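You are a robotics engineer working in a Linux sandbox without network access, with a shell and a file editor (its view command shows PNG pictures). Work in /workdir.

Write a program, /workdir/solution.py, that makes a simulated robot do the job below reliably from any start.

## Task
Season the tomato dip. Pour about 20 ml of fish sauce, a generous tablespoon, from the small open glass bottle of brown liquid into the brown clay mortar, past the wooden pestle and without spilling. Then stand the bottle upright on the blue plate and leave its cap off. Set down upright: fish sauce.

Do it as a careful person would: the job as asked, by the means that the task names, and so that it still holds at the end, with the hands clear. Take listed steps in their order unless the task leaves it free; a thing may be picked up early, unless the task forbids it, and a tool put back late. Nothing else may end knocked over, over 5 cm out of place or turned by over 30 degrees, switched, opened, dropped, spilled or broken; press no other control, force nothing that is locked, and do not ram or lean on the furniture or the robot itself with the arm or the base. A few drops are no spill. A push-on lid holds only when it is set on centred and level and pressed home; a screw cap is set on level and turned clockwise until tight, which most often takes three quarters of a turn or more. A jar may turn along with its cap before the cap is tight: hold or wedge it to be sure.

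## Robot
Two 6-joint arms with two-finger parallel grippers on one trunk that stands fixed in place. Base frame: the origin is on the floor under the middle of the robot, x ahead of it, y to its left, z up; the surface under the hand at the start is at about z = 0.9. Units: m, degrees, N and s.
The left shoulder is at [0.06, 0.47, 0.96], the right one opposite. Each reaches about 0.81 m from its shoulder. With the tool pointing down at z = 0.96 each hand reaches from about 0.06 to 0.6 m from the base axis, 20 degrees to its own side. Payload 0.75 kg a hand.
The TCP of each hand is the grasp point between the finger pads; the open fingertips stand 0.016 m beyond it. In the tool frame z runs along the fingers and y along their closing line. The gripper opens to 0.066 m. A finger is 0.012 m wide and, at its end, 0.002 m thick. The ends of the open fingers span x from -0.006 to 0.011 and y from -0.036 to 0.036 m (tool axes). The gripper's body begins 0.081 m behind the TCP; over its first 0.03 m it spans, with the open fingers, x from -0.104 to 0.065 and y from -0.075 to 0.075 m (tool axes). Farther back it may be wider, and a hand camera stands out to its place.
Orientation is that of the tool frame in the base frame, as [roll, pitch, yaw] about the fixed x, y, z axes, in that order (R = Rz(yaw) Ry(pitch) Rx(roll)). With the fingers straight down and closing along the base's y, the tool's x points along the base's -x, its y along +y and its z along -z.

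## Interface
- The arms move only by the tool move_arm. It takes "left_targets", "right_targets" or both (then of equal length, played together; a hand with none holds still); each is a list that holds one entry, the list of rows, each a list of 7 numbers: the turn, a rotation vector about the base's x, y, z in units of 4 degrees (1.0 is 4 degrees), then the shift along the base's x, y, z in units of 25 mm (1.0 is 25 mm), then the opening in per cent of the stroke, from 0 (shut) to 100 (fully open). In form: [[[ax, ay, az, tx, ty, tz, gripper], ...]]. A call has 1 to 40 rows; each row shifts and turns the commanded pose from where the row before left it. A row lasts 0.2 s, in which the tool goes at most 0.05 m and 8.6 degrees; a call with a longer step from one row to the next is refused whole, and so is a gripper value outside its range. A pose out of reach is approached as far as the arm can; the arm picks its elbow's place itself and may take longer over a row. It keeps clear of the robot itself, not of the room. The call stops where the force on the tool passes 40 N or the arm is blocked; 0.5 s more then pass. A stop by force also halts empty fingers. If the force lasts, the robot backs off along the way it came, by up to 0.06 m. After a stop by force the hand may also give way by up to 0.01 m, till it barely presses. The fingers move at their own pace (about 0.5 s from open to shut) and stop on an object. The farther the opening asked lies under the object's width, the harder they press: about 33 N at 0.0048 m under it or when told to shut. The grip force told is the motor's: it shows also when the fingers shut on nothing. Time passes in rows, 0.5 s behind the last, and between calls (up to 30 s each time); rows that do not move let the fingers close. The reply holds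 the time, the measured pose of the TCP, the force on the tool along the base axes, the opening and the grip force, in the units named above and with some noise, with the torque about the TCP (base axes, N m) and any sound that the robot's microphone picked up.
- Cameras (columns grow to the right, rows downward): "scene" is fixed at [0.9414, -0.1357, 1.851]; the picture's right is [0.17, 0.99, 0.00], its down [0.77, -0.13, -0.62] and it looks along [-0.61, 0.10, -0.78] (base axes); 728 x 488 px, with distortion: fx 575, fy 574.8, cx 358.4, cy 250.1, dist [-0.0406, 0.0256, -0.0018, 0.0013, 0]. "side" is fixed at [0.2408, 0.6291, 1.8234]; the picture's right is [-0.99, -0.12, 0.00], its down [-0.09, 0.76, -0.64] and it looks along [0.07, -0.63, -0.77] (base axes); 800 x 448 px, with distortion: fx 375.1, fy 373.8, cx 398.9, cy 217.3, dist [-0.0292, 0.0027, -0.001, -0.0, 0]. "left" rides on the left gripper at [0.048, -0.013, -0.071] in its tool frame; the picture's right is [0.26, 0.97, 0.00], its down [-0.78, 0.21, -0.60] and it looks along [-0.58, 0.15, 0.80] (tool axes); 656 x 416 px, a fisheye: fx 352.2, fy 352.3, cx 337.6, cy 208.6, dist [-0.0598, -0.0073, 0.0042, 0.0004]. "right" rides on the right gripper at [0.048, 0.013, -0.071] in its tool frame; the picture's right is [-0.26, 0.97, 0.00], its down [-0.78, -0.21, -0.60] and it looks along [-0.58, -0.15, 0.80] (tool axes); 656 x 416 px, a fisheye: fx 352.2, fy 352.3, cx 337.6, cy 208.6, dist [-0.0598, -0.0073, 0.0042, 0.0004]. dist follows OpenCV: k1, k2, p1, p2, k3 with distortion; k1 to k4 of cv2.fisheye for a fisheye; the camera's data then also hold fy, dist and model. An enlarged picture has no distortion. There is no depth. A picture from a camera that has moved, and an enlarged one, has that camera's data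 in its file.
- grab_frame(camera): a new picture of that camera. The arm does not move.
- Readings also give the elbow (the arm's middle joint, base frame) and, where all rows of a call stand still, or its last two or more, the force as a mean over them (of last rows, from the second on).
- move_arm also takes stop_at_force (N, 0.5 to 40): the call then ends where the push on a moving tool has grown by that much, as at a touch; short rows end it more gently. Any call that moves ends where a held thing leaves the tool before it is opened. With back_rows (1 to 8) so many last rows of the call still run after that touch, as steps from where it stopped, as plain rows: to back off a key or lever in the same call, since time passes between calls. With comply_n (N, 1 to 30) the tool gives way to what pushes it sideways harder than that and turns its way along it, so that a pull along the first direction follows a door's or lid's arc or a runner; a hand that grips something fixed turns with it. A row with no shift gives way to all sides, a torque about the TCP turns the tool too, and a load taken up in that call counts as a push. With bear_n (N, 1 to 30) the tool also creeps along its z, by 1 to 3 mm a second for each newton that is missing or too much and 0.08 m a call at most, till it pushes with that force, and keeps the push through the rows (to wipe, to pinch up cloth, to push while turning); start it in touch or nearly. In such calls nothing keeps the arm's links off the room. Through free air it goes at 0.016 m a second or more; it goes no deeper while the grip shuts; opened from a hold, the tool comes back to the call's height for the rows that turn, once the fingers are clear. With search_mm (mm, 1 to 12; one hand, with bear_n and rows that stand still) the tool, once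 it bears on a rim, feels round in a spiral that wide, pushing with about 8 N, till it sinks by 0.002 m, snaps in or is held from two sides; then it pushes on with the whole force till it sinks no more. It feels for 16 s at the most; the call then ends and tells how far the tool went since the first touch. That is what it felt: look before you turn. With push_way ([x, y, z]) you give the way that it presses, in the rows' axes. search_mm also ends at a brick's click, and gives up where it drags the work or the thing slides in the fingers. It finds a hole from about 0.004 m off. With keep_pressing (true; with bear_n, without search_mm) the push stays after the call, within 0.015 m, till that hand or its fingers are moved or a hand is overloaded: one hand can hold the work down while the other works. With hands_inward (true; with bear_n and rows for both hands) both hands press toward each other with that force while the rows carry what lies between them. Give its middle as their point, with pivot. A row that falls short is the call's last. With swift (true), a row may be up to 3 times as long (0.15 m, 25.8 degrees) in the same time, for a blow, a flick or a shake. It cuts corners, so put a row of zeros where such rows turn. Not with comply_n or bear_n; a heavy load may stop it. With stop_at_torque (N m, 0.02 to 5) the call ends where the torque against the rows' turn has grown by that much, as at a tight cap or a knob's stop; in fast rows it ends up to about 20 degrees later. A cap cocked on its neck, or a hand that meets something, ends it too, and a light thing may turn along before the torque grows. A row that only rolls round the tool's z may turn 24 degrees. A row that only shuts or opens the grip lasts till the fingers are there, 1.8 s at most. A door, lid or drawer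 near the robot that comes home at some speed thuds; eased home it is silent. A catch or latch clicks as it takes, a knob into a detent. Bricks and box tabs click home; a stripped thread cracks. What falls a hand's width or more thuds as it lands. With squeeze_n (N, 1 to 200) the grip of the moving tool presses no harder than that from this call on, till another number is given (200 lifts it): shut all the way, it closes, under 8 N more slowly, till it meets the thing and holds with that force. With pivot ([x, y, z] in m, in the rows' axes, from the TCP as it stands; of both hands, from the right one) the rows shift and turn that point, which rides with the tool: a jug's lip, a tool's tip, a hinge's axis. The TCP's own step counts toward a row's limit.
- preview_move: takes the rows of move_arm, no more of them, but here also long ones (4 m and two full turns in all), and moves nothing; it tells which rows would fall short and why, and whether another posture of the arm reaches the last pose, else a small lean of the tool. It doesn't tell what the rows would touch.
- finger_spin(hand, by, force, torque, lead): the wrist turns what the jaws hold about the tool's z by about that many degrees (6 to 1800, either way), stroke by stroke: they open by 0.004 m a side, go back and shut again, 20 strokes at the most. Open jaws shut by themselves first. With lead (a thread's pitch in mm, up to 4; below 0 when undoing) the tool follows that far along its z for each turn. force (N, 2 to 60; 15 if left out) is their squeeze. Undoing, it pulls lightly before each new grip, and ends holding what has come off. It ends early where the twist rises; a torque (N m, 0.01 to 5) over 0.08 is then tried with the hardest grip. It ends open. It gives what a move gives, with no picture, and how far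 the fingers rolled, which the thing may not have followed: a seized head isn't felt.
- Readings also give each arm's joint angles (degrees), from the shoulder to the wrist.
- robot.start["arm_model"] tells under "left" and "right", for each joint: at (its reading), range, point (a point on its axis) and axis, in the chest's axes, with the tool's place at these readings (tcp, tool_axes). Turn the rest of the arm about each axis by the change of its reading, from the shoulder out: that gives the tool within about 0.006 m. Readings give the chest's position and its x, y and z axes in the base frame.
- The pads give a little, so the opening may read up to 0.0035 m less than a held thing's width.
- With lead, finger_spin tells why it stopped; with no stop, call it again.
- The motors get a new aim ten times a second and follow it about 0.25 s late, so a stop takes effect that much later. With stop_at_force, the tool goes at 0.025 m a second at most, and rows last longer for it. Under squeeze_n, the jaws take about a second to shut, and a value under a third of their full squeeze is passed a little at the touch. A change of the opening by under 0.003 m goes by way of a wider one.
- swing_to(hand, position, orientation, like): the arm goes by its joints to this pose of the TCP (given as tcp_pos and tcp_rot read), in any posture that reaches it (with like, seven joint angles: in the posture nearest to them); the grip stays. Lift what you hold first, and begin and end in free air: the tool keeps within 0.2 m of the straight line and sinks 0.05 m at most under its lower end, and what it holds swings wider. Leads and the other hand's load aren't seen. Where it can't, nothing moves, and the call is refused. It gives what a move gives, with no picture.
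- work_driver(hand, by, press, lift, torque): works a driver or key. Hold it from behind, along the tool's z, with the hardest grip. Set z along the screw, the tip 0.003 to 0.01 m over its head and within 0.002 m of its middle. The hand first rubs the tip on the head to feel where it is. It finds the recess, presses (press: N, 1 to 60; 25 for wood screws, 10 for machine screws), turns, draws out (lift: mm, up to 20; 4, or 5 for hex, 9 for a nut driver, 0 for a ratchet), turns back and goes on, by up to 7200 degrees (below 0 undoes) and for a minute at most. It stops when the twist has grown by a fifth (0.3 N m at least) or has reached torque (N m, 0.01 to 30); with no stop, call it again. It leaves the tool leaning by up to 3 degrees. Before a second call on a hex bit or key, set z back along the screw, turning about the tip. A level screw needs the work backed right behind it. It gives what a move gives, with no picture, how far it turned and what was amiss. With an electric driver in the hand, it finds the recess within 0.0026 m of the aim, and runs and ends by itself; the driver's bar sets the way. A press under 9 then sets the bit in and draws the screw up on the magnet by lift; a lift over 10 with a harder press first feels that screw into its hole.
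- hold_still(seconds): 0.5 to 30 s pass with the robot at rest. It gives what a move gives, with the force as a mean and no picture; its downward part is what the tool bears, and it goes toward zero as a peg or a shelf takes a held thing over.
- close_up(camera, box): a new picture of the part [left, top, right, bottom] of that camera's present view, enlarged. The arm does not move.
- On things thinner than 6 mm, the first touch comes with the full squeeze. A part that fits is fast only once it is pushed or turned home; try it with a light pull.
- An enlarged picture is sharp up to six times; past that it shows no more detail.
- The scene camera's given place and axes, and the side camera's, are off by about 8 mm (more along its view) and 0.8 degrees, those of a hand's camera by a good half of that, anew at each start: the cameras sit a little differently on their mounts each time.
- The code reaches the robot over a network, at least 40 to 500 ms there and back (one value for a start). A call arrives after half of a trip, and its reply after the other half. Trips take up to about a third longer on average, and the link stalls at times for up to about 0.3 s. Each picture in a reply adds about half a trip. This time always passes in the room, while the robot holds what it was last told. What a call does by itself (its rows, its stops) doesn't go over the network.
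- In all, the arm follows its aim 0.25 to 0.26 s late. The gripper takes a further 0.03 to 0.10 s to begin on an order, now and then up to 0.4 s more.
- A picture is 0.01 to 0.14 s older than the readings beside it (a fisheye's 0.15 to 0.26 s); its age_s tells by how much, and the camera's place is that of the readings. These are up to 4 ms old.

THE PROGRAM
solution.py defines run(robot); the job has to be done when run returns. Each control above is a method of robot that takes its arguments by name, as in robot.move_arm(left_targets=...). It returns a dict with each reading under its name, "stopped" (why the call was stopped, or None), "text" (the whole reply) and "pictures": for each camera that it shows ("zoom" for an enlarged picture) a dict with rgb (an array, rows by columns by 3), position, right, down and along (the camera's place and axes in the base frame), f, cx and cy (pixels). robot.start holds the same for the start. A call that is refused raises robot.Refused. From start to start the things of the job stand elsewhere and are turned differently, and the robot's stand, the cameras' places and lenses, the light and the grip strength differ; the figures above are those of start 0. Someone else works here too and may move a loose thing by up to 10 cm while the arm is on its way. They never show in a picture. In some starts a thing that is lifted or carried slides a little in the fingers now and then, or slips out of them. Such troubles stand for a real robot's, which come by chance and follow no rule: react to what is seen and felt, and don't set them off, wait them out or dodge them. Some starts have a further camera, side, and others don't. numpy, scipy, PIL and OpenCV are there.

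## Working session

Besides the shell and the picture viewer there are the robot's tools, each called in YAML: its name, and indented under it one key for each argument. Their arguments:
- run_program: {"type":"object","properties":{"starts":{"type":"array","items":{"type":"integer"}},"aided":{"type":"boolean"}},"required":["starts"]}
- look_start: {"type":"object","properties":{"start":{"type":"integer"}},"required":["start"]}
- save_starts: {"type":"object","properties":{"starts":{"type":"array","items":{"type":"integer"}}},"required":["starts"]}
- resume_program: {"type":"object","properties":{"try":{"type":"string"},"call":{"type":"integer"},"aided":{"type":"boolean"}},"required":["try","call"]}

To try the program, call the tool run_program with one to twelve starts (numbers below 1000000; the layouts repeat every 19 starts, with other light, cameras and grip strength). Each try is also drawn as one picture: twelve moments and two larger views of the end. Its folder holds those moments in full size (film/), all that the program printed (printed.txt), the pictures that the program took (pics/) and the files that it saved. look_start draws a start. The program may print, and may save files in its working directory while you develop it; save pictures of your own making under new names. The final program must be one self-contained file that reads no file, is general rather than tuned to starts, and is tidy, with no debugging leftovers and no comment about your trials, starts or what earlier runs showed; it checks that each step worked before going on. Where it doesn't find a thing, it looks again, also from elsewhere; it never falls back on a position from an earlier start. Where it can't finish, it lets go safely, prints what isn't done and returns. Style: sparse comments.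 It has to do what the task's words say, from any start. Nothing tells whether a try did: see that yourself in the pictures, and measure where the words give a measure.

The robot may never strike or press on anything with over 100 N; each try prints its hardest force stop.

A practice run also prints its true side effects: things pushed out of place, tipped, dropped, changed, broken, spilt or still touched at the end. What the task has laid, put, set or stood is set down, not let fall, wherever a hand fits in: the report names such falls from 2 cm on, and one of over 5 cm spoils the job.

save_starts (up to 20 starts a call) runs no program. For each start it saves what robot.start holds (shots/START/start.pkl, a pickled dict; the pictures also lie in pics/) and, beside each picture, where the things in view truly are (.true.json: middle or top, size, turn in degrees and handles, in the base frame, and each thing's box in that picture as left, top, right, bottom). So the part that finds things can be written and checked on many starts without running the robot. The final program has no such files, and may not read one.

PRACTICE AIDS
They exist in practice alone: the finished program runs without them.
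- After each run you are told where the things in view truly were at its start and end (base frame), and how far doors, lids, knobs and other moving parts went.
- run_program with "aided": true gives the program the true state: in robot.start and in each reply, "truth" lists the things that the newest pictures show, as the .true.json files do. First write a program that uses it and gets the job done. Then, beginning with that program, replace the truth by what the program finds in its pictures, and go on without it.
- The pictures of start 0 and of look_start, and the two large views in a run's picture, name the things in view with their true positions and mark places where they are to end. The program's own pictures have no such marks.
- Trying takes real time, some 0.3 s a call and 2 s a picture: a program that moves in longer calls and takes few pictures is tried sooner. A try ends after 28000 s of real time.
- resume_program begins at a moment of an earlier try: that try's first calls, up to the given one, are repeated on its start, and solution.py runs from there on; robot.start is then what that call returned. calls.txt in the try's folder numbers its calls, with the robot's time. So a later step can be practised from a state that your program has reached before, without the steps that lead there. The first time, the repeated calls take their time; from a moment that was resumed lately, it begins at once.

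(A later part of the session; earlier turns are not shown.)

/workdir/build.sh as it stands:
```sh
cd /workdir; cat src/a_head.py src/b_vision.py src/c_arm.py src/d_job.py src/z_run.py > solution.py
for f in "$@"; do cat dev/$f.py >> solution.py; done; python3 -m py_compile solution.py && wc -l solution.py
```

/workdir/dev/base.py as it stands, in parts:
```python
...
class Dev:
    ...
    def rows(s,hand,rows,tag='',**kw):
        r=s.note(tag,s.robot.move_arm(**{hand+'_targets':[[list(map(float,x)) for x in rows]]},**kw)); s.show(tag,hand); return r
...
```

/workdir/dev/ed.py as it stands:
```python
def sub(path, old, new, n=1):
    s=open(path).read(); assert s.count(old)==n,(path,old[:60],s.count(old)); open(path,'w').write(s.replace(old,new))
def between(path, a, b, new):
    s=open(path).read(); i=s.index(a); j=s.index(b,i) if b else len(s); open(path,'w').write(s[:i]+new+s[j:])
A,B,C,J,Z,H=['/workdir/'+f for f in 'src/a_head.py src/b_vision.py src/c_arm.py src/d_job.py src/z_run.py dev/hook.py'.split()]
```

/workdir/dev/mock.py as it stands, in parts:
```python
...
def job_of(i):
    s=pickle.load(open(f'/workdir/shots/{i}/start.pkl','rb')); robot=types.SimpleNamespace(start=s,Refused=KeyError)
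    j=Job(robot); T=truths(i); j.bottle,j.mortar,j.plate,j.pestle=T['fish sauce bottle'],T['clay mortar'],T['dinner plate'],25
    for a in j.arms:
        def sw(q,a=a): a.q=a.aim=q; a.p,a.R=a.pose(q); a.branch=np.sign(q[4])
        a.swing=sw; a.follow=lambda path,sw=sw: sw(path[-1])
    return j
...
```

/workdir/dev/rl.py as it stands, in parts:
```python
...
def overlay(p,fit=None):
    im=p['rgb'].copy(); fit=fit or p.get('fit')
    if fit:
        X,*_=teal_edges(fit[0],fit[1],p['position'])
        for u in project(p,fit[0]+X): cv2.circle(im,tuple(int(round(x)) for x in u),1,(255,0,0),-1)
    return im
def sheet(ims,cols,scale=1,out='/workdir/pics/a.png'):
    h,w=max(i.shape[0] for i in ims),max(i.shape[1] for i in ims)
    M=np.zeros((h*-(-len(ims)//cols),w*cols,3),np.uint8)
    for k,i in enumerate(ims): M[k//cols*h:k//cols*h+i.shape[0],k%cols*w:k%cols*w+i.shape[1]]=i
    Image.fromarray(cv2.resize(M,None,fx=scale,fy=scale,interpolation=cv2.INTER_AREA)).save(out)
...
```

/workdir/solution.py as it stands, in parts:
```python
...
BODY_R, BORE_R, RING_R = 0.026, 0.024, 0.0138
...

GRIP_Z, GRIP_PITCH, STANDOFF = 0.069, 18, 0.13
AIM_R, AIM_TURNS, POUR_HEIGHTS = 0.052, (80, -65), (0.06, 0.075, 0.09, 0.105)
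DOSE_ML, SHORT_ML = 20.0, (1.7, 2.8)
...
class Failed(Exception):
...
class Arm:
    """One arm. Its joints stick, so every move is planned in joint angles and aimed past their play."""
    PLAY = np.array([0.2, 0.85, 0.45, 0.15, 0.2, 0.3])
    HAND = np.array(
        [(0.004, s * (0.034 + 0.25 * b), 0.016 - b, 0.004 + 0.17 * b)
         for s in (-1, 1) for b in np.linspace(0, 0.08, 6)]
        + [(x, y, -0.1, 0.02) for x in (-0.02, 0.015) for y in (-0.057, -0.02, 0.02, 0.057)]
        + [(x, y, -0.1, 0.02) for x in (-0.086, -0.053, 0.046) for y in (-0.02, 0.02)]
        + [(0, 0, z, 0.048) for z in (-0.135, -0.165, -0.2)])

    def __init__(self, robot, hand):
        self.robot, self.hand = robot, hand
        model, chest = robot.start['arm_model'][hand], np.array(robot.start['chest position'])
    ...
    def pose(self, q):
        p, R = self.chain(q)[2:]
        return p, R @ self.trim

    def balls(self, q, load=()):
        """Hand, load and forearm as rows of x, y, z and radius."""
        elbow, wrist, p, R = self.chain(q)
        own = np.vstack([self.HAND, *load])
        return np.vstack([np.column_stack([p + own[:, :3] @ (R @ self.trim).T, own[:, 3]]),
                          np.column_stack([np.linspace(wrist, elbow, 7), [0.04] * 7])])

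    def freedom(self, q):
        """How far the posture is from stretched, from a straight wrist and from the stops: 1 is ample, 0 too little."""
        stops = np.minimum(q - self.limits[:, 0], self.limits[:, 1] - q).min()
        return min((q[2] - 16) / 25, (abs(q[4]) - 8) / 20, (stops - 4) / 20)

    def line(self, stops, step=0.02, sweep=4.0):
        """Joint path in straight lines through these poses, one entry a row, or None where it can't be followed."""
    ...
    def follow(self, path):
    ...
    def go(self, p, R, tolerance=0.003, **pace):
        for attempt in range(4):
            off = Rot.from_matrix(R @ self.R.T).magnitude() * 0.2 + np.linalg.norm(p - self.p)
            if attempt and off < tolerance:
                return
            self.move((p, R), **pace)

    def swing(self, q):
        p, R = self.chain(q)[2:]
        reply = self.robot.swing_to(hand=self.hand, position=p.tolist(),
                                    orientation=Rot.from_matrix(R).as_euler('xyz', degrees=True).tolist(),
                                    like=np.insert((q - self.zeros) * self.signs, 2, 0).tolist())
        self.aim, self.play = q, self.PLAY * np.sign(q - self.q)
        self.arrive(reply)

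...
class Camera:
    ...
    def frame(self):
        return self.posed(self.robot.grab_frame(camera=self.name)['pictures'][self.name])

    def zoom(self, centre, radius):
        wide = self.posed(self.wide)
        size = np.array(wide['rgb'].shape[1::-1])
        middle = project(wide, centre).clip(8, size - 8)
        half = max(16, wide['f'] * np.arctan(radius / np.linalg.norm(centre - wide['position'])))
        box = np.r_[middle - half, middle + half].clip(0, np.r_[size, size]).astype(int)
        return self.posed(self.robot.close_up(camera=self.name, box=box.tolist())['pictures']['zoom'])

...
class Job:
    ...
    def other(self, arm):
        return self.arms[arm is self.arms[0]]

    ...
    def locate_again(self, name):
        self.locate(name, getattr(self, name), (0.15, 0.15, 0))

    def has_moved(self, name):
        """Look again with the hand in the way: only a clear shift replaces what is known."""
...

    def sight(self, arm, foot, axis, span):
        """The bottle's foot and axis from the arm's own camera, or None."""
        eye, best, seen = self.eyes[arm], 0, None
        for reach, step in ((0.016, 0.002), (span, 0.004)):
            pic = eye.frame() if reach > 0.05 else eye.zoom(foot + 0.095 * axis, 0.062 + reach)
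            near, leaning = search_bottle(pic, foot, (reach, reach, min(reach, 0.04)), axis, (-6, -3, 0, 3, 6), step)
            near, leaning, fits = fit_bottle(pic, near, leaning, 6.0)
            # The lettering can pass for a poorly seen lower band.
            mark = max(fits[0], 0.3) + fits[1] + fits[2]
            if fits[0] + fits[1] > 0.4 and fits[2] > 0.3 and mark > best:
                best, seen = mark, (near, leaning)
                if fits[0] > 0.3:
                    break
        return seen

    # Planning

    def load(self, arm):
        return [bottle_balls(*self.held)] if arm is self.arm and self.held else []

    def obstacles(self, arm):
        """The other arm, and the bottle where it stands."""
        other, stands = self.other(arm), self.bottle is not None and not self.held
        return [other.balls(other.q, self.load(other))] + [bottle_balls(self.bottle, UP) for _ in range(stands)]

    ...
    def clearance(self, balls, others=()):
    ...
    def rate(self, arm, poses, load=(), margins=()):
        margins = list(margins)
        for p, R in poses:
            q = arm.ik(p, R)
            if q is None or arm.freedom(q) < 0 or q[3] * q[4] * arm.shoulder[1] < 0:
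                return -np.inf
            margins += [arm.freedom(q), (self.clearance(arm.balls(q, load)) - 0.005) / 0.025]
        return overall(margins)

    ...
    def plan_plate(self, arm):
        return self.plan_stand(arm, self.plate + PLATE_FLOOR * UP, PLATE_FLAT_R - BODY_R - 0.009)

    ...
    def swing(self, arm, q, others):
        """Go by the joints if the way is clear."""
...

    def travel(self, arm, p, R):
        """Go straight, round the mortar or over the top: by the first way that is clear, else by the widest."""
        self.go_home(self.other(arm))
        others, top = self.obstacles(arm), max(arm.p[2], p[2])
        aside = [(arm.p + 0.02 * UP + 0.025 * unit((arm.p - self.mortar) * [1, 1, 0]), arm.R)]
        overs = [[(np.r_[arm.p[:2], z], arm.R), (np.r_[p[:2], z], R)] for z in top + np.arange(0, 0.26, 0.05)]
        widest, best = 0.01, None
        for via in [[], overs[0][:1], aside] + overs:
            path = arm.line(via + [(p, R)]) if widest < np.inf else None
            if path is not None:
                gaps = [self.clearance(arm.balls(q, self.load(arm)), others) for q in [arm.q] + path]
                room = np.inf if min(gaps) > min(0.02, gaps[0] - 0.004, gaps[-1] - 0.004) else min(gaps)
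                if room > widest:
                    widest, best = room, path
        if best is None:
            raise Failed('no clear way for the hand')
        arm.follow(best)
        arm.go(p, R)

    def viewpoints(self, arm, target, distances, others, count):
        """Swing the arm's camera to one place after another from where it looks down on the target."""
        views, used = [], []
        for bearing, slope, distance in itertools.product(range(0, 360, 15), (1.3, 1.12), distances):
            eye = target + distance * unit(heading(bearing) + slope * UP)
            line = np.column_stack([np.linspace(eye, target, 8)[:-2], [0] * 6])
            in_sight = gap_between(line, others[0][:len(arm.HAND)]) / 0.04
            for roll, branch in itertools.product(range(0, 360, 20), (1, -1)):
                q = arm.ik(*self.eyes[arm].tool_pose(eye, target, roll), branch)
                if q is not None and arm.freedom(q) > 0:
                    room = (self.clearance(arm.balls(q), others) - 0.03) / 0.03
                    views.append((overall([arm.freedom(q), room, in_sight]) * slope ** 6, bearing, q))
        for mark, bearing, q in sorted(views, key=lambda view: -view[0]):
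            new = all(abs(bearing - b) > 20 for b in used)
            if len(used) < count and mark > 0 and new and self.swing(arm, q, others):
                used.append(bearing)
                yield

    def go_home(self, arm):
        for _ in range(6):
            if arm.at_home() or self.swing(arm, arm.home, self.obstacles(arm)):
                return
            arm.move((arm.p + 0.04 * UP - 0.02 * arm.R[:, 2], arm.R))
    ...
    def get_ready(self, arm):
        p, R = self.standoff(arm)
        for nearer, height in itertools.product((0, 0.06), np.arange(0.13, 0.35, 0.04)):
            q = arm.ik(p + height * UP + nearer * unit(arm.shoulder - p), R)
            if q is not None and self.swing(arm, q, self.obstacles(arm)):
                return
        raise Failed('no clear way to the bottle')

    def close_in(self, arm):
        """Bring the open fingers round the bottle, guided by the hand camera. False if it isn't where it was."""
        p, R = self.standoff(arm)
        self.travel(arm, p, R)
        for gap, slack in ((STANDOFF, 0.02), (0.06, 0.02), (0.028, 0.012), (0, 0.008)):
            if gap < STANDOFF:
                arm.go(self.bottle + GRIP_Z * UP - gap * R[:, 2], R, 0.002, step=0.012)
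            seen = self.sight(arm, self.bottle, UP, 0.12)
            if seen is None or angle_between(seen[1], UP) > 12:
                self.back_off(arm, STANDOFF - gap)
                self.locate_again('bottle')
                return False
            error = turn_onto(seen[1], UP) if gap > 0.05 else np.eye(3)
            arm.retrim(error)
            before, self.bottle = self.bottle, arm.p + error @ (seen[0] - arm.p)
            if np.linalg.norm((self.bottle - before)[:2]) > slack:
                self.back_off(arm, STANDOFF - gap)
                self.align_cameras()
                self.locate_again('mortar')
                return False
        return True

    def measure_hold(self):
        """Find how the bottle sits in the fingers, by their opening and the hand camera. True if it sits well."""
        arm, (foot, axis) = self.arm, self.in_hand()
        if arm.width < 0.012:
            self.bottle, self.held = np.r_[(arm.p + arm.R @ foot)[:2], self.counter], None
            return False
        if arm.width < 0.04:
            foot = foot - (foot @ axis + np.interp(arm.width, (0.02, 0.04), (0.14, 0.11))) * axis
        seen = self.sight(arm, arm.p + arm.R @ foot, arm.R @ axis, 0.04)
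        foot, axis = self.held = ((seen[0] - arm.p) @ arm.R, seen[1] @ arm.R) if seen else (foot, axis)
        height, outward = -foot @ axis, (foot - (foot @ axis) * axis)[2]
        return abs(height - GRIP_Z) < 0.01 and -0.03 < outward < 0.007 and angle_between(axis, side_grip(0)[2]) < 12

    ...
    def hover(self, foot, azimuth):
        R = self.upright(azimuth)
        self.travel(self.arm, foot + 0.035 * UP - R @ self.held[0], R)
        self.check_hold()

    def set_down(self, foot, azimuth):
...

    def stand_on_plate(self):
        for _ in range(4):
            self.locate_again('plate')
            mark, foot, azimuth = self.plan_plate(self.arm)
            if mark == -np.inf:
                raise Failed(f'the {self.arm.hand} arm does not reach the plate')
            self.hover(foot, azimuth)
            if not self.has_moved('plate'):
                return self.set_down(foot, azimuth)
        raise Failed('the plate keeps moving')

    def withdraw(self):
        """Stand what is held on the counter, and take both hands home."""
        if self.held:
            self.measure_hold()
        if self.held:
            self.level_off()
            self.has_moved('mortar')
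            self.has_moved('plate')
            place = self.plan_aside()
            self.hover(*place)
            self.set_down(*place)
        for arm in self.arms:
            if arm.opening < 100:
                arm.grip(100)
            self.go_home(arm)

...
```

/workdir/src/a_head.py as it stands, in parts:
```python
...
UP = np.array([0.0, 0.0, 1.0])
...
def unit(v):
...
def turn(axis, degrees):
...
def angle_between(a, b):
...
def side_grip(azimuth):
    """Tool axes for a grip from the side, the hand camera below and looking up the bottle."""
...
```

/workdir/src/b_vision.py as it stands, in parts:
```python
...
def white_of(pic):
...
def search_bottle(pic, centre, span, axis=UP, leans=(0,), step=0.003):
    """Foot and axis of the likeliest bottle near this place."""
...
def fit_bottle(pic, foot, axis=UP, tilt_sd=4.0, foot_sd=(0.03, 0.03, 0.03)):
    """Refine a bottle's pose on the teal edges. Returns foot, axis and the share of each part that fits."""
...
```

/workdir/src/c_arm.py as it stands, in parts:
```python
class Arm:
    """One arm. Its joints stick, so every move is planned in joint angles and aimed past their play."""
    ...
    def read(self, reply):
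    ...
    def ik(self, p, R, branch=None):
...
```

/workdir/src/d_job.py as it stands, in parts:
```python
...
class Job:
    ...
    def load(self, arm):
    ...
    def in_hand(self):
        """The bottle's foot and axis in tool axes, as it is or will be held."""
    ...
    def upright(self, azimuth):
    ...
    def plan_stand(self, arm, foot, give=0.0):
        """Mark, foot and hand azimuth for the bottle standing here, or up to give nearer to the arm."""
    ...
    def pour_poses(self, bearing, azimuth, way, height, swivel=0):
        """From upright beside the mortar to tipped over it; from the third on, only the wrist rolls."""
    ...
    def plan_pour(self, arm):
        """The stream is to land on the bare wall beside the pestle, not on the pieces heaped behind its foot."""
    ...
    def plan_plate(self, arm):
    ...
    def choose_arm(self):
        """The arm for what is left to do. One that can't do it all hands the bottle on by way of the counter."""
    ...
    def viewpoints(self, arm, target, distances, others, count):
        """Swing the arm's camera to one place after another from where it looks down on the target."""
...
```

resume_program:
  try: "037_start228"
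  call: 364
  aided: true

```text
start 228: the program ran to its end; ended at 495 s after 3 calls; force stops 0; side effects: fish sauce is still touched; picture: runs/038_start228/film.png
truly, at the start (base frame, m): fish sauce bottle middle [0.37, -0.08, 0.986], turned -115.0 degrees; clay mortar middle [0.47, -0.25, 0.981], turned -90.0 degrees; dinner plate middle [0.382, 0.256, 0.912], turned -174.0 degrees; wooden pestle middle [0.529, -0.223, 1.058], turned -168.0 degrees; kitchen scale tare button middle [0.584, 0.31, 0.919], slid to -0.0 (shut 0.0, open 0.002); top drawer middle [0.497, -0.45, 0.779], slid to 0.0 (shut 0.0, open 0.475)
truly, at the end (base frame, m): fish sauce bottle middle [0.374, 0.231, 1.027], turned -90.0 degrees; clay mortar middle [0.47, -0.25, 0.981], turned -90.0 degrees; dinner plate middle [0.382, 0.256, 0.912], turned -174.0 degrees; kitchen scale tare button middle [0.584, 0.31, 0.919], slid to -0.0 (shut 0.0, open 0.002); tongs middle [0.686, 0.235, 0.915], turned 2.0 degrees; spoon middle [0.64, 0.125, 0.909], turned -2.0 degrees; kitchen scale middle [0.67, 0.365, 0.909], turned -90.0 degrees; roasted tomato middle [0.64, 0.002, 0.925], turned -20.0 degrees; side plate middle [0.66, -0.03, 0.91], turned -90.0 degrees; roasted tomato middle [0.642, -0.062, 0.925], turned 35.0 degrees; roasted tomato middle [0.695, -0.03, 0.926], turned -160.0 degrees
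truly, parts that move: kitchen scale tare button slides from 0 (shut) to 2 (open) mm: -0 at the start, -0 to -0 on the way, -0 at the end; top drawer slides from 0 (shut) to 475 (open) mm: 0 at the start, 0 to 0 on the way, 0 at the end
{'stopped': None, 'time_s': 493.8, 'right_tcp_pos': [0.3724, 0.2332, 1.0214], 'right_tcp_rot': [178.1, 69.6, -122.6], 'right_wrist_force': [-9.7, -31.7, -5.5], 'right_moment': [0.2, -0.19, 0.08], 'right_width': 0.0479, 'right_grasp_force': 27.5, 'right_joint angles': [68.2, 57.3, 0.0, 29.0, 160.8, -25.6, -158.8], 'right_elbow': [0.1656, -0.2066, 1.0721], "right joints allow a turn about the tool's z of": [330.0, -10.0]}
time_s: 493.8
left_tcp_pos: [0.3045, 0.4699, 1.1522]
left_tcp_rot: [-179.8, -1.4, -180.0]
left_wrist_force: [8.7, -1.0, 3.7]
left_moment: [-0.1, -0.3, 0.02]
left_width: 0.0659
left_grasp_force: 0.1
left_joint angles: [-0.1, -18.2, 0.0, 91.1, 0.2, 108.6, -0.1]
left_elbow: [0.0237, 0.4693, 1.2619]
rig
{'name': 'fish sauce bottle', 'centre': [0.374, 0.231, 1.027], 'size': [0.052, 0.052, 0.173], 'yaw': -90.0, 'tilt': 2, 'foot_top_z': [0.94, 1.115]}
{'name': 'dinner plate', 'centre': [0.382, 0.256, 0.912], 'size': [0.27, 0.266, 0.025], 'yaw': -174.0, 'tilt': 0, 'foot_top_z': [0.9, 0.925]}
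```

resume_program:
  try: "037_start228"
  call: 365
  aided: true

```text
start 228: the program ran to its end; ended at 497 s after 3 calls; force stops 1, the hardest at 40 N; side effects: fish sauce is still touched; picture: runs/039_start228/film.png
truly, at the start (base frame, m): fish sauce bottle middle [0.37, -0.08, 0.986], turned -115.0 degrees; clay mortar middle [0.47, -0.25, 0.981], turned -90.0 degrees; dinner plate middle [0.382, 0.256, 0.912], turned -174.0 degrees; wooden pestle middle [0.529, -0.223, 1.058], turned -168.0 degrees; kitchen scale tare button middle [0.584, 0.31, 0.919], slid to -0.0 (shut 0.0, open 0.002); top drawer middle [0.497, -0.45, 0.779], slid to 0.0 (shut 0.0, open 0.475)
truly, at the end (base frame, m): fish sauce bottle middle [0.375, 0.231, 1.012], turned -89.0 degrees; clay mortar middle [0.47, -0.25, 0.981], turned -90.0 degrees; dinner plate middle [0.382, 0.256, 0.912], turned -174.0 degrees; kitchen scale tare button middle [0.584, 0.31, 0.919], slid to -0.0 (shut 0.0, open 0.002); tongs middle [0.686, 0.235, 0.915], turned 2.0 degrees; spoon middle [0.64, 0.125, 0.909], turned -2.0 degrees; kitchen scale middle [0.67, 0.365, 0.909], turned -90.0 degrees; roasted tomato middle [0.64, 0.002, 0.925], turned -20.0 degrees; side plate middle [0.66, -0.03, 0.91], turned -90.0 degrees; roasted tomato middle [0.642, -0.062, 0.925], turned 35.0 degrees; roasted tomato middle [0.695, -0.03, 0.926], turned -160.0 degrees
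truly, parts that move: kitchen scale tare button slides from 0 (shut) to 2 (open) mm: -0 at the start, -0 to -0 on the way, -0 at the end; top drawer slides from 0 (shut) to 475 (open) mm: 0 at the start, 0 to 0 on the way, 0 at the end
{'stopped': 'stopped in row 2 (right hand): the force on the tool passed its limit at 40 N (the readings are from after the stop); the commanded pose is now the measured one', 'time_s': 495.6, 'right_tcp_pos': [0.3729, 0.2335, 1.0018], 'right_tcp_rot': [177.2, 68.6, -122.8], 'right_wrist_force': [4.2, 12.3, 0.3], 'right_moment': [-0.01, 0.03, 0.01], 'right_width': 0.0479, 'right_grasp_force': 27.4, 'right_joint angles': [67.9, 57.7, 0.0, 31.5, 161.9, -23.5, -159.5], 'right_elbow': [0.1676, -0.2066, 1.0701], "right joints allow a turn about the tool's z of": [330.0, -10.0]}
time_s: 495.6
left_tcp_pos: [0.3044, 0.47, 1.1521]
left_tcp_rot: [-179.8, -1.4, -180.0]
left_wrist_force: [-1.5, 0.4, -2.1]
left_moment: [-0.12, 0.02, -0.03]
left_width: 0.0659
left_grasp_force: 0.1
left_joint angles: [-0.1, -18.2, 0.0, 91.1, 0.2, 108.6, -0.1]
left_elbow: [0.0237, 0.4693, 1.2619]
ri
{'name': 'fish sauce bottle', 'centre': [0.375, 0.231, 1.013], 'size': [0.052, 0.052, 0.173], 'yaw': -89.0, 'tilt': 3, 'foot_top_z': [0.924, 1.101]}
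{'name': 'dinner plate', 'centre': [0.382, 0.256, 0.912], 'size': [0.27, 0.266, 0.025], 'yaw': -174.0, 'tilt': 0, 'foot_top_z': [0.9, 0.925]}
```

```bash
cd /workdir && sh build.sh && cat > dev/force.py <<'E'
__name__='x'; exec(open('/workdir/dev/mock.py').read())
j=job_of(0); rows=[]
for d in sorted(glob.glob('/workdir/runs/0[123]*')):
    try: log=pickle.load(open(d+'/log.pkl','rb'))[0]
    except Exception: continue
    for n,name,kw,r in log:
        if name not in('move_arm','swing_to'): continue
        for a in j.arms:
            if a.hand+'_targets' in kw or kw.get('hand')==a.hand:
                q=np.delete(r[a.hand+'_joint angles'],2)*a.signs+a.zeros
                rows.append((q[2],np.linalg.norm(r[a.hand+'_wrist_force']),abs(q[4]),int(d.split('start')[-1]),bool(r.get('stopped'))))
R=np.array(rows); print(len(R),'zeros',j.arms[0].zeros,'stops',R[R[:,4]>0])
for lo,hi in zip([0,16,20,24,28,32,36,42,50,70,100],[16,20,24,28,32,36,42,50,70,100,180]):
    s=R[(R[:,0]>=lo)&(R[:,0]<hi)]
    if len(s): print(lo,hi,len(s),len(set(s[:,3])),np.percentile(s[:,1],[50,90,99,100]).round(1))
for lo,hi in zip([0,8,12,16,22,30],[8,12,16,22,30,180]):
    s=R[(R[:,2]>=lo)&(R[:,2]<hi)&(R[:,0]>45)]
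    if len(s): print('wrist',lo,hi,len(s),np.percentile(s[:,1],[50,90,99,100]).round(1))
for i in range(19):
    j=job_of(i); a=j.choose_arm(); m,foot,az=j.plan_plate(a); g=j.plan_stand(a,j.bottle)
    el=lambda foot,az:[round(a.ik(foot-j.upright(az)@j.in_hand()[0]+h*UP,j.upright(az))[2]) for h in (0,.04)]
    print(i,a.hand,'plate',round(m,2),az,round(np.linalg.norm((foot-j.plate)[:2]),2),el(foot,az) if m>-9 else '','bottle',el(*g[1:]),'pour',[round(a.ik(*p)[2]) for p in j.pour_poses(*j.plan_pour(a)[1])])
E
python3 dev/force.py
```

```text
1112 solution.py
8642 zeros [  0.    11.23 -11.23   0.     0.     0.  ] stops [[97.37 16.36 33.1   8.    1.  ]]
20 24 17 4 [25.  31.5 35.4 36. ]
24 28 26 10 [13.6 31.  32.8 32.9]
28 32 60 14 [21.9 29.2 32.5 32.6]
32 36 68 12 [ 8.7 27.5 32.9 36.1]
36 42 37 11 [21.3 31.3 32.9 33.4]
42 50 375 27 [ 8.8 25.5 29.5 31.4]
50 70 1775 54 [10.6 22.  27.1 28.5]
70 100 4229 57 [10.1 18.  21.9 25.2]
100 180 2055 33 [10.  15.4 18.9 25.1]
wrist 12 16 24 [13.5 19.3 21.1 21.4]
wrist 16 22 251 [13.7 19.1 23.1 24.1]
wrist 22 30 801 [10.8 18.9 22.8 27.5]
wrist 30 180 7287 [ 9.9 18.3 25.3 30.2]
0 right plate 0.22 55 0.03 [31, 25] bottle [105, 102] pour [84, 78, 80, 80]
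1 right plate 0.22 50 0.03 [30, 24] bottle [56, 54] pour [64, 56, 60, 60]
2 right plate 1.44 35 0.0 [60, 58] bottle [76, 73] pour [75, 67, 71, 71]
3 right plate 1.32 40 0.0 [52, 49] bottle [92, 90] pour [84, 78, 80, 80]
4 right plate 0.25 50 0.03 [30, 24] bottle [49, 46] pour [64, 56, 60, 60]
5 right plate 0.31 45 0.03 [31, 26] bottle [79, 76] pour [64, 56, 60, 60]
6 left plate 1.61 20 0.0 [124, 121] bottle [102, 100] pour [103, 82, 73, 73]
7 left plate 1.61 20 0.0 [124, 121] bottle [101, 98] pour [103, 82, 73, 73]
8 left plate 1.61 20 0.0 [124, 121] bottle [104, 102] pour [107, 78, 68, 68]
9 right plate 1.15 45 0.0 [44, 41] bottle [89, 86] pour [84, 78, 80, 80]
10 left plate 1.51 25 0.0 [128, 125] bottle [101, 99] pour [103, 82, 73, 73]
11 right plate 1.34 40 0.0 [55, 52] bottle [87, 84] pour [84, 78, 80, 80]
12 right plate 1.45 25 0.0 [59, 56] bottle [90, 87] pour [78, 71, 74, 74]
13 right plate 1.5 30 0.0 [63, 60] bottle [116, 113] pour [95, 89, 90, 90]
14 right plate 1.55 25 0.0 [69, 66] bottle [85, 82] pour [87, 79, 83, 83]
15 right plate 1.4 30 0.0 [56, 53] bottle [74, 72] pour [76, 67, 71, 71]
16 right plate 1.28 40 0.0 [50, 47] bottle [80, 77] pour [84, 78, 80, 80]
17 right plate 1.25 30 0.0 [48, 44] bottle [94, 92] pour [77, 70, 72, 72]
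18 right plate 1.34 35 0.0 [54, 51] bottle [88, 86] pour [77, 70, 72, 72]
```

```bash
cd /workdir && cat > dev/lean.py <<'E'
exec(open('/workdir/dev/rl.py').read().split("if __name__")[0])
d='/workdir/runs/037_start228/pics/'
def load(n):
    f=glob.glob(d+f'{n:03d}_*.png')[0]; p=json.load(open(f[:-4]+'.json'))
    for k in 'position right down along'.split(): p[k]=np.array(p[k])
    p['rgb']=np.array(Image.open(f).convert('RGB')); return p
W=white_of(dict(rgb=np.array(Image.open(d+'000_right.png').convert('RGB'))))
cam=np.column_stack([unit(np.array(v)) for v in([-0.26,0.97,0],[-.78,-.21,-.60],[-.58,-.15,.80])])
ims=[]
for n in (394,401,407,408):
    p=load(n); p['white']=W
    R=np.column_stack([p['right'],p['down'],p['along']])@np.linalg.inv(cam); tcp=p['position']-R@[.048,.013,-.071]
    best=None
    for lean in (0,12,-12,24,-24,36,-36):
        T=turn([0,1,0],lean); axis=unit(R@T@side_grip(0)[2]); foot=tcp-0.08*axis
        reach,step=((.016,.002) if n!=408 else (.04,.004))
        a,b=search_bottle(p,foot,(reach,)*3,axis,(-6,-3,0,3,6),step); a,b,fits=fit_bottle(p,a,b,6.)
        ft,ax=(a-tcp)@R,b@R
        print(n,lean,fits.round(2),'h',round(-ft@ax,3),'off',(ft-(ft@ax)*ax).round(3),'lean',round(angle_between(ax,side_grip(0)[2]),1),ax.round(2))
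        if best is None or fits.sum()>best[0]: best=fits.sum(),(a,b)
    ims.append(overlay(p,best[1]))
sheet(ims,4,.6)
E
python3 dev/lean.py; grep -h 'sight' runs/030_*/trace.txt | grep -o '\[[0-9. ]*\] tcp' | tr -d '[]tcp' | awk '{a=int($1*5)/5; b=int($2*5)/5; c[a" "b]++} END{for(k in c) print k, c[k]}' | sort | tr '\n' ';'
```

```text
394 0 [0.81 0.83 0.61] h 0.073 off [ 0.001  0.001 -0.002] lean 3.5 [-0.93  0.02 -0.36]
394 12 [0.83 0.06 0.11] h 0.081 off [-0.004 -0.003  0.021] lean 7.0 [-0.98  0.   -0.19]
394 -12 [0.81 0.83 0.61] h 0.073 off [ 0.001  0.001 -0.002] lean 3.5 [-0.93  0.02 -0.36]
394 24 [0.08 0.31 0.11] h 0.082 off [ 0.    -0.001 -0.006] lean 24.3 [-0.98 -0.15  0.08]
394 -24 [0.28 0.39 0.  ] h 0.071 off [ 0.002  0.    -0.004] lean 16.1 [-0.83 -0.04 -0.56]
394 36 [0.14 0.17 0.18] h 0.082 off [0.006 0.01  0.025] lean 31.7 [-0.97 -0.08  0.23]
394 -36 [0.17 0.03 0.18] h 0.092 off [-0.007  0.006  0.006] lean 32.5 [-0.64  0.04 -0.77]
401 0 [0.78 0.86 0.61] h 0.079 off [ 0.002  0.001 -0.004] lean 6.9 [-0.91  0.   -0.42]
401 12 [0.36 0.14 0.11] h 0.089 off [-0.002 -0.     0.023] lean 13.1 [-0.99  0.06 -0.09]
401 -12 [0.78 0.86 0.61] h 0.079 off [ 0.002  0.001 -0.004] lean 6.9 [-0.91  0.   -0.42]
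401 24 [0.36 0.08 0.18] h 0.089 off [0.001 0.005 0.029] lean 19.1 [-1.   -0.02  0.02]
401 -24 [0.33 0.28 0.07] h 0.076 off [ 0.006 -0.    -0.008] lean 19.5 [-0.8  -0.08 -0.6 ]
401 36 [0.17 0.08 0.29] h 0.087 off [0.007 0.014 0.02 ] lean 32.0 [-0.96  0.14  0.22]
401 -36 [0.11 0.56 0.04] h 0.068 off [-0.013 -0.01   0.011] lean 29.1 [-0.68  0.04 -0.73]
407 0 [0.39 0.33 0.  ] h 0.087 off [-0.001  0.004  0.001] lean 17.9 [-0.81  0.07 -0.58]
407 12 [0.42 0.89 0.  ] h 0.082 off [ 0.006  0.    -0.006] lean 26.9 [-0.71 -0.02 -0.71]
407 -12 [0.67 0.92 0.  ] h 0.081 off [ 0.007  0.    -0.007] lean 28.4 [-0.69 -0.02 -0.73]
407 24 [0.22 0.31 0.  ] h 0.089 off [-0.003  0.001  0.01 ] lean 8.5 [-0.93  0.14 -0.34]
407 -24 [0.67 0.89 0.  ] h 0.08 off [ 0.007  0.    -0.007] lean 28.5 [-0.69 -0.02 -0.73]
407 36 [0.44 0.   0.  ] h 0.062 off [-0.002 -0.003 -0.01 ] lean 29.5 [-0.98 -0.02  0.2 ]
407 -36 [0.69 0.92 0.  ] h 0.08 off [ 0.007  0.    -0.007] lean 28.7 [-0.69 -0.02 -0.73]
408 0 [0.39 0.78 0.  ] h 0.081 off [ 0.007  0.    -0.007] lean 28.3 [-0.69 -0.02 -0.72]
408 12 [0.39 0.19 0.  ] h 0.09 off [ 0.003  0.002 -0.003] lean 29.6 [-0.68  0.07 -0.73]
408 -12 [0.39 0.78 0.  ] h 0.081 off [ 0.007  0.    -0.007] lean 28.3 [-0.69 -0.02 -0.72]
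408 24 [0.19 0.08 0.32] h 0.092 off [0.002 0.008 0.059] lean 19.5 [-1.    0.02  0.03]
408 -24 [0.39 0.78 0.  ] h 0.081 off [ 0.007  0.    -0.007] lean 28.5 [-0.69 -0.02 -0.73]
408 36 [0.08 0.14 0.21] h 0.085 off [0.014 0.023 0.034] lean 36.6 [-0.94  0.09  0.31]
408 -36 [0.39 0.78 0.  ] h 0.081 off [ 0.007  0.    -0.007] lean 28.6 [-0.69 -0.02 -0.73]
0 0.6 1;0 0.8 3;0.2 0.4 3;0.2 0.6 2;0.2 0.8 1;0.4 0.2 9;0.4 0.4 20;0.4 0.6 16;0.4 0.8 3;0.6 0.2 13;0.6 0.4 32;0.6 0.6 22;0.6 0.8 14;0.8 0.2 4;0.8 0.4 17;0.8 0.6 19;0.8 0.8 15;1 0.4 1;
```

View /workdir/pics/a.png

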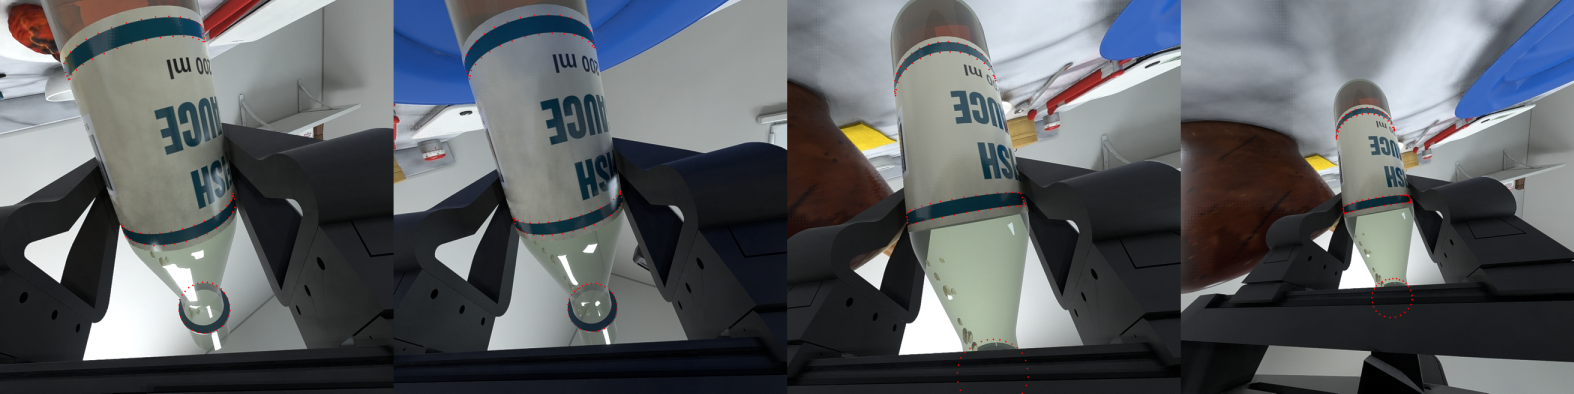

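```bash
cd /workdir && python3 - <<'E'
exec(open('/workdir/dev/ed.py').read())
between(J,"    def sight(self, arm, foot, axis, span):","    # Planning",'''    def sight(self, arm, guesses, span):
        """The bottle's foot and axis from the arm's own camera, near one of these guesses, or None."""
        eye, best, seen = self.eyes[arm], 0, None
        for (foot, axis), (reach, step) in itertools.product(guesses, ((0.016, 0.002), (span, 0.004))):
            pic = eye.frame() if reach > 0.05 else eye.zoom(foot + 0.095 * axis, 0.062 + reach)
            near, leaning = search_bottle(pic, foot, (reach, reach, min(reach, 0.04)), axis, (-6, -3, 0, 3, 6), step)
            near, leaning, (lower, upper, ring) = fit_bottle(pic, near, leaning, 6.0)
            # The lettering can pass for a poorly seen lower band; the gripper can hide the ring of a held bottle.
            mark = max(lower, 0.3) + upper + ring
            if mark > best and (lower + upper > 0.4 and ring > 0.3 or lower + upper > 1 and self.held):
                best, seen = mark, (near, leaning)
                if min(lower, ring) > 0.3:
                    break
        return seen

''')
sub(J,"seen = self.sight(arm, self.bottle, UP, 0.12)","seen = self.sight(arm, [(self.bottle, UP)], 0.12)")
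sub(J,"""        seen = self.sight(arm, arm.p + arm.R @ foot, arm.R @ axis, 0.04)
""","""        pivoted = [arm.R @ turn([0, 1, 0], lean) for lean in (0, -16, 16)]
        seen = self.sight(arm, [(arm.p + R @ foot, R @ axis) for R in pivoted], 0.04)
""")
between(J,"    def travel(self, arm, p, R):","    def viewpoints",'''    def travel(self, arm, p, R):
        """Go straight, round the mortar or over the top, whichever is clear. From a tight spot the gap must widen."""
        self.go_home(self.other(arm))
        others, top, load = self.obstacles(arm), max(arm.p[2], p[2]), self.load(arm)
        if load:
            load.append([*self.held[0], SLIDE_ROOM])
        aside = [(arm.p + 0.02 * UP + 0.025 * unit((arm.p - self.mortar) * [1, 1, 0]), arm.R)]
        overs = [[(np.r_[arm.p[:2], z], arm.R), (np.r_[p[:2], z], R)] for z in top + np.arange(0, 0.26, 0.05)]
        for wanted, via in itertools.product((0.02, 0.01), [[], overs[0][:1], aside] + overs):
            path = arm.line(via + [(p, R)])
            if path is None or min(q[2] for q in path) < min(arm.LEAST_BEND, arm.q[2], path[-1][2]) - 4:
                continue
            gaps = np.array([self.clearance(arm.balls(q, load), others) for q in [arm.q] + path])
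            track = np.array([arm.pose(q)[0][:2] for q in [arm.q] + path])
            widening = (gaps[[0, -1]] - 0.004 + 0.25 * cdist(track, track[[0, -1]])).min(1)
            if (gaps > np.minimum(wanted, widening)).all():
                arm.follow(path)
                return arm.go(p, R)
        raise Failed('no clear way for the hand')

''')
sub(A,"GRIP_Z, GRIP_PITCH, STANDOFF = 0.069, 18, 0.13\n","GRIP_Z, GRIP_PITCH, STANDOFF, SLIDE_ROOM = 0.069, 18, 0.13, 0.025\n")
sub(C,"""    HAND = np.array(
""","""    # With the elbow straighter than this, joint friction alone can trip the force stop.
    LEAST_BEND = 32
    HAND = np.array(
""")
sub(C,"(q[2] - 16) / 25","(q[2] - self.LEAST_BEND) / 15")
sub(J,"            if q is not None and self.swing(arm, q, self.obstacles(arm)):\n","            if q is not None and q[2] > arm.LEAST_BEND and self.swing(arm, q, self.obstacles(arm)):\n")
sub(J,"PLATE_FLAT_R - BODY_R - 0.009)","0.02)")
sub(J,"self.travel(self.arm, foot + 0.035 * UP - R @ self.held[0], R)","self.travel(self.arm, foot + 0.052 * UP - R @ self.held[0], R)")
between(J,"    def stand_on_plate(self):","    def withdraw",'''    def stand_on_plate(self):
        """Set the bottle down there, unless the plate is out of this arm's reach."""
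        for _ in range(4):
            self.locate_again('plate')
            mark, foot, azimuth = self.plan_plate(self.arm)
            if mark == -np.inf:
                return
            self.hover(foot, azimuth)
            if not self.has_moved('plate'):
                return self.set_down(foot, azimuth)
        raise Failed('the plate keeps moving')

''')
E
sh build.sh; awk 'length>120{print FILENAME": "FNR": "length}' solution.py; python3 dev/force.py | tail -19
(OMP_NUM_THREADS=1 timeout 500 python3 dev/mc.py 1 200 > /tmp/mc1.txt 2>&1 &  OMP_NUM_THREADS=1 timeout 500 python3 dev/mc2.py 2 200 > /tmp/mc2.txt 2>&1; wait); for k in 1 2; do cut -c1-4 /tmp/mc$k.txt | sort | uniq -c; done; grep -hv '^OK' /tmp/mc[12].txt | cut -c1-220 | sort; cat /tmp/mc[12].txt | sed 's/.*]: //; s/ *[0-9]*$//; s/<[^>]*>/!/g' | sort | uniq -c | sort -rn | head -20
```

```text
1117 solution.py
0 right plate -inf -90 0.0  bottle [105, 102] pour [84, 78, 80, 80]
1 right plate -inf -90 0.0  bottle [56, 54] pour [64, 56, 60, 60]
2 right plate 1.44 35 0.0 [60, 58] bottle [76, 73] pour [75, 67, 71, 71]
3 right plate 1.3 40 0.0 [52, 49] bottle [92, 90] pour [84, 78, 80, 80]
4 right plate -inf -90 0.0  bottle [49, 46] pour [64, 56, 60, 60]
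5 right plate -inf -90 0.0  bottle [79, 76] pour [64, 56, 60, 60]
6 left plate 1.61 20 0.0 [124, 121] bottle [102, 100] pour [103, 82, 73, 73]
7 left plate 1.61 20 0.0 [124, 121] bottle [101, 98] pour [103, 82, 73, 73]
8 left plate 1.61 20 0.0 [124, 121] bottle [104, 102] pour [107, 78, 68, 68]
9 right plate 1.01 45 0.01 [49, 46] bottle [89, 86] pour [84, 78, 80, 80]
10 left plate 1.51 25 0.0 [128, 125] bottle [101, 99] pour [103, 82, 73, 73]
11 right plate 1.34 40 0.0 [55, 52] bottle [87, 84] pour [84, 78, 80, 80]
12 right plate 1.45 25 0.0 [59, 56] bottle [90, 87] pour [78, 71, 74, 74]
13 right plate 1.5 30 0.0 [63, 60] bottle [116, 113] pour [95, 89, 90, 90]
14 right plate 1.55 25 0.0 [69, 66] bottle [85, 82] pour [87, 79, 83, 83]
15 right plate 1.4 30 0.0 [56, 53] bottle [74, 72] pour [76, 67, 71, 71]
16 right plate 1.23 40 0.0 [50, 47] bottle [80, 77] pour [84, 78, 80, 80]
17 right plate 1.19 35 0.0 [52, 48] bottle [94, 92] pour [77, 70, 72, 72]
18 right plate 1.34 35 0.0 [54, 51] bottle [88, 86] pour [77, 70, 72, 72]
    199 OK  
      1 ok  
      1 FAIL
    187 OK  
     12 ok  
FAIL bottle m [ 0.47 -0.25] b [ 0.55 -0.13] d 0.143 p [0.41 0.12]: <the bottle or its goal is out of reach @['choose_arm']> <the bottle or its goal is out of reach @['choose_arm']> <the bottle or its goal is out of reach
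ok   bottle m [ 0.47 -0.25] b [ 0.52 -0.11] d 0.145 p [0.41 0.12]: l1 <the left arm does not reach the mortar @['carry_to_mortar']> r-1 pour h0.06  3
ok   bottle m [ 0.47 -0.25] b [ 0.53 -0.11] d 0.151 p [0.41 0.12]: l1 <the left arm does not reach the mortar @['carry_to_mortar']> r-1 pour h0.06  3
ok   bottle m [ 0.52 -0.2 ] b [ 0.59 -0.03] d 0.184 p [0.41 0.24]: l1 <the left arm does not reach the mortar @['carry_to_mortar']> r-1 pour h0.06 l1  3
ok   bottle m [ 0.52 -0.2 ] b [ 0.59 -0.04] d 0.169 p [0.41 0.24]: l1 <the left arm does not reach the mortar @['carry_to_mortar']> r-1 pour h0.06 l1  3
ok   bottle m [ 0.52 -0.2 ] b [ 0.6  -0.04] d 0.184 p [0.43 0.23]: l1 <the left arm does not reach the mortar @['carry_to_mortar']> r-1 pour h0.06 l1  3
ok   bottle m [ 0.52 -0.2 ] b [0.58 0.1 ] d 0.302 p [0.41 0.24]: l1 <the left arm does not reach the mortar @['carry_to_mortar']> r-1 pour h0.06 l1  3
ok   bottle m [ 0.52 -0.2 ] b [0.61 0.06] d 0.275 p [0.41 0.24]: l1 <the left arm does not reach the mortar @['carry_to_mortar']> r-1 pour h0.06 l1  3
ok   bottle m [ 0.52 -0.2 ] b [0.61 0.06] d 0.275 p [0.41 0.24]: l1 <the left arm does not reach the mortar @['carry_to_mortar']> r-1 pour h0.06 l1  3
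ok   bottle m [ 0.52 -0.2 ] b [0.61 0.07] d 0.284 p [0.41 0.24]: l1 <the left arm does not reach the mortar @['carry_to_mortar']> r-1 pour h0.06 l1  3
ok   bottle m [ 0.52 -0.2 ] b [0.62 0.01] d 0.233 p [0.41 0.24]: l1 <the left arm does not reach the mortar @['carry_to_mortar']> r-1 pour h0.06 l1  3
ok   m [ 0.52 -0.02] b [0.52 0.16] d 0.171 p [0.45 0.45]: l1 pour h0.06 NOVIEW  1
ok   mortar m [ 0.56 -0.02] b [0.48 0.11] d 0.159 p [0.41 0.32]: l1 pour h0.06 NOVIEW  1
ok   mortar m [ 0.56 -0.13] b [0.54 0.01] d 0.140 p [0.41 0.24]: l1 <the left arm does not reach the mortar @['carry_to_mortar']> r-1 pour h0.06 l1  3
    161 r-1 pour h0.06
    152 l1 pour h0.06
     70 r-1 pour h0.06 l1
      9 l1 ! r-1 pour h0.06 l1
      2 r1 pour h0.06 l1
      2 l1 pour h0.06 NOVIEW
      2 l1 ! r-1 pour h0.06
      1 r-1 pour h0.06 l-1
      1 ! ! ! ! ! ! !
```

```bash
cd /workdir && cp -r src old/src_023 && cat > dev/views.py <<'E'
__name__='x'; exec(open('/workdir/dev/mock.py').read())
cases=[(i,(0,0)) for i in (0,1,6,7,10,12,13)]+[(6,(.05,0)),(6,(.05,.03)),(6,(0,.05)),(6,(.05,.05)),(6,(0,.1)),(6,(.05,-.05)),(6,(0,-.1)),(6,(.05,-.1))]
for i,dm in cases:
    s=''
    for least,D in ((16,(.26,.32,.38)),(32,(.26,.32,.38)),(32,(.26,.32,.38,.44))):
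        Arm.LEAST_BEND=32
        j=job_of(i); j.pestle=20
        for n in ('mortar','bottle','plate'): setattr(j,n,getattr(j,n)+[*dm,0])
        a=j.choose_arm(); m,pl=j.plan_pour(a); P=j.pour_poses(*pl); j.arm=a; j.held=j.in_hand(); a.swing(a.ik(*P[0])); free=j.other(a)
        sweep=np.vstack([a.balls(a.ik(*p),j.load(a)) for p in P]); target=a.p+a.R@(j.held[0]+.075*j.held[1]); Arm.LEAST_BEND=least
        v=[f'{np.linalg.norm(free.p+free.R@j.eyes[free].place-target):.2f}/{free.q[2]:.0f}' for _ in j.viewpoints(free,target,D,[sweep],4)]
        s+=' | '+' '.join(v)
    print(i,dm,a.hand[0],s)
E
python3 dev/views.py
```

```text
0 (0, 0) r  | 0.32/57 0.38/56 0.32/50 0.26/19 | 0.32/68 0.32/65 0.26/51 0.38/53 | 0.32/68 0.32/65 0.26/51 0.38/53
1 (0, 0) r  | 0.38/55 0.32/58 0.26/40 0.38/60 | 0.38/61 0.32/71 0.26/43 0.38/60 | 0.38/61 0.44/65 0.26/43 0.38/60
6 (0, 0) l  | 0.38/31 0.32/29 0.38/36 | 0.38/38 0.38/36 | 0.38/38 0.38/36
7 (0, 0) l  | 0.38/34 0.32/32 0.38/38 | 0.38/41 0.38/38 | 0.38/41 0.38/38
10 (0, 0) l  | 0.38/32 0.32/30 0.38/37 | 0.38/39 0.38/37 | 0.38/39 0.38/37
12 (0, 0) r  | 0.32/44 0.32/44 0.32/32 | 0.32/54 0.32/48 0.26/41 | 0.32/54 0.32/48 0.26/41
13 (0, 0) r  | 0.38/53 0.32/52 0.26/36 0.32/43 | 0.32/60 0.32/64 0.32/47 0.26/38 | 0.32/60 0.32/64 0.32/47 0.26/38
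6 (0.05, 0) l  | 0.38/22 0.38/28 | 0.38/44 | 0.38/44
6 (0.05, 0.03) l  | 0.38/36 | 0.38/43 | 0.38/43
6 (0, 0.05) l  | 0.38/37 0.38/36 | 0.38/42 | 0.38/42
6 (0.05, 0.05) l  | 0.38/28 | 0.38/36 | 0.38/36
6 (0, 0.1) l  | 0.38/20 |  | 
6 (0.05, -0.05) l  | 0.38/40 0.38/30 0.32/22 | 0.38/40 0.38/48 | 0.38/40 0.38/48
6 (0, -0.1) l  | 0.38/49 0.32/34 0.38/47 | 0.38/56 0.38/47 0.32/34 | 0.38/56 0.38/47 0.32/34
6 (0.05, -0.1) l  | 0.38/38 0.38/39 | 0.38/43 0.32/44 0.38/40 | 0.38/43 0.32/44 0.38/40
```

```bash
cd /workdir && python3 - <<'E'
exec(open('/workdir/dev/ed.py').read())
sub(C,"(q[2] - self.LEAST_BEND) / 15","(q[2] - 16) / 25")
sub(J,"""            margins += [arm.freedom(q), (self.clearance(arm.balls(q, load)) - 0.005) / 0.025]
""","""            margins += [min(arm.freedom(q), (q[2] - arm.LEAST_BEND) / 15),
                        (self.clearance(arm.balls(q, load)) - 0.005) / 0.025]
""")
sub(J,"sorted(views, key=lambda view: -view[0]):","sorted(views, key=lambda view: (view[2][2] < arm.LEAST_BEND, -view[0])):")
s=open('/workdir/dev/views.py').read().replace("((16,(.26,.32,.38)),(32,(.26,.32,.38)),(32,(.26,.32,.38,.44)))","((32,(.26,.32,.38)),)")
open('/workdir/dev/views.py','w').write(s)
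E
sh build.sh; awk 'length>120{print FILENAME": "FNR": "length}' solution.py; python3 dev/views.py
(OMP_NUM_THREADS=1 timeout 400 python3 dev/mc.py 3 150 > /tmp/mc1.txt 2>&1 &  OMP_NUM_THREADS=1 timeout 400 python3 dev/mc.py 1 150 > /tmp/mc2.txt 2>&1; wait); grep -hv '^OK' /tmp/mc[12].txt | cut -c1-220 | sort; cat /tmp/mc[12].txt | sed 's/.*]: //; s/ *[0-9]*$//; s/<[^>]*>/!/g' | sort | uniq -c | sort -rn | head; cat dev/movehook.py | head -40
```

```text
1118 solution.py
0 (0, 0) r  | 0.32/68 0.32/65 0.26/51 0.38/53
1 (0, 0) r  | 0.32/68 0.32/71 0.26/43 0.38/60
6 (0, 0) l  | 0.38/38 0.38/36 0.32/29
7 (0, 0) l  | 0.38/41 0.38/38 0.32/32
10 (0, 0) l  | 0.38/39 0.38/37 0.32/30
12 (0, 0) r  | 0.32/54 0.32/47 0.26/41
13 (0, 0) r  | 0.32/60 0.32/64 0.26/38 0.32/47
6 (0.05, 0) l  | 0.38/44 0.38/28
6 (0.05, 0.03) l  | 0.38/43
6 (0, 0.05) l  | 0.38/42 0.32/18
6 (0.05, 0.05) l  | 0.38/36
6 (0, 0.1) l  | 0.38/20
6 (0.05, -0.05) l  | 0.38/40 0.38/42 0.32/22
6 (0, -0.1) l  | 0.38/56 0.38/47 0.32/34
6 (0.05, -0.1) l  | 0.38/38 0.38/39
ok   m [ 0.48 -0.18] b [ 0.5  -0.03] d 0.151 p [0.37 0.18]: r-1 <no clear way for the hand @['carry_to_mortar', 'travel']> l1 pour h0.06  3
ok   m [ 0.51 -0.2 ] b [ 0.53 -0.06] d 0.142 p [0.41 0.28]: l1 <the left arm does not reach the mortar @['carry_to_mortar']> r-1 pour h0.06 l1  3
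ok   m [ 0.52 -0.16] b [ 0.53 -0.01] d 0.149 p [0.46 0.22]: l1 <the left arm does not reach the mortar @['carry_to_mortar']> r-1 pour h0.06 l1  3
    149 l1 pour h0.06
     98 r-1 pour h0.06
     49 r-1 pour h0.06 l1
      2 l1 ! r-1 pour h0.06 l1
      1 r-1 pour h0.06 l-1
      1 r-1 ! l1 pour h0.06


_OFF = {'bottle': [0.045, 0.065, 0], 'mortar': [-0.02, 0.07, 0], 'plate': [-0.05, -0.05, 0]}
_again = Job.locate_again
def _again2(self, name):
    _again(self, name)
    import inspect
    caller = inspect.stack()[1].function
    if name in _OFF and caller in ('pick', 'carry_to_mortar', 'stand_on_plate'):
        off = np.array(_OFF.pop(name)) * [1, 1 if self.arm.hand == 'right' or name == 'mortar' else -1, 1]
        setattr(self, name, getattr(self, name) + off)
        print('FAKE', name, off)
Job.locate_again = _again2
```

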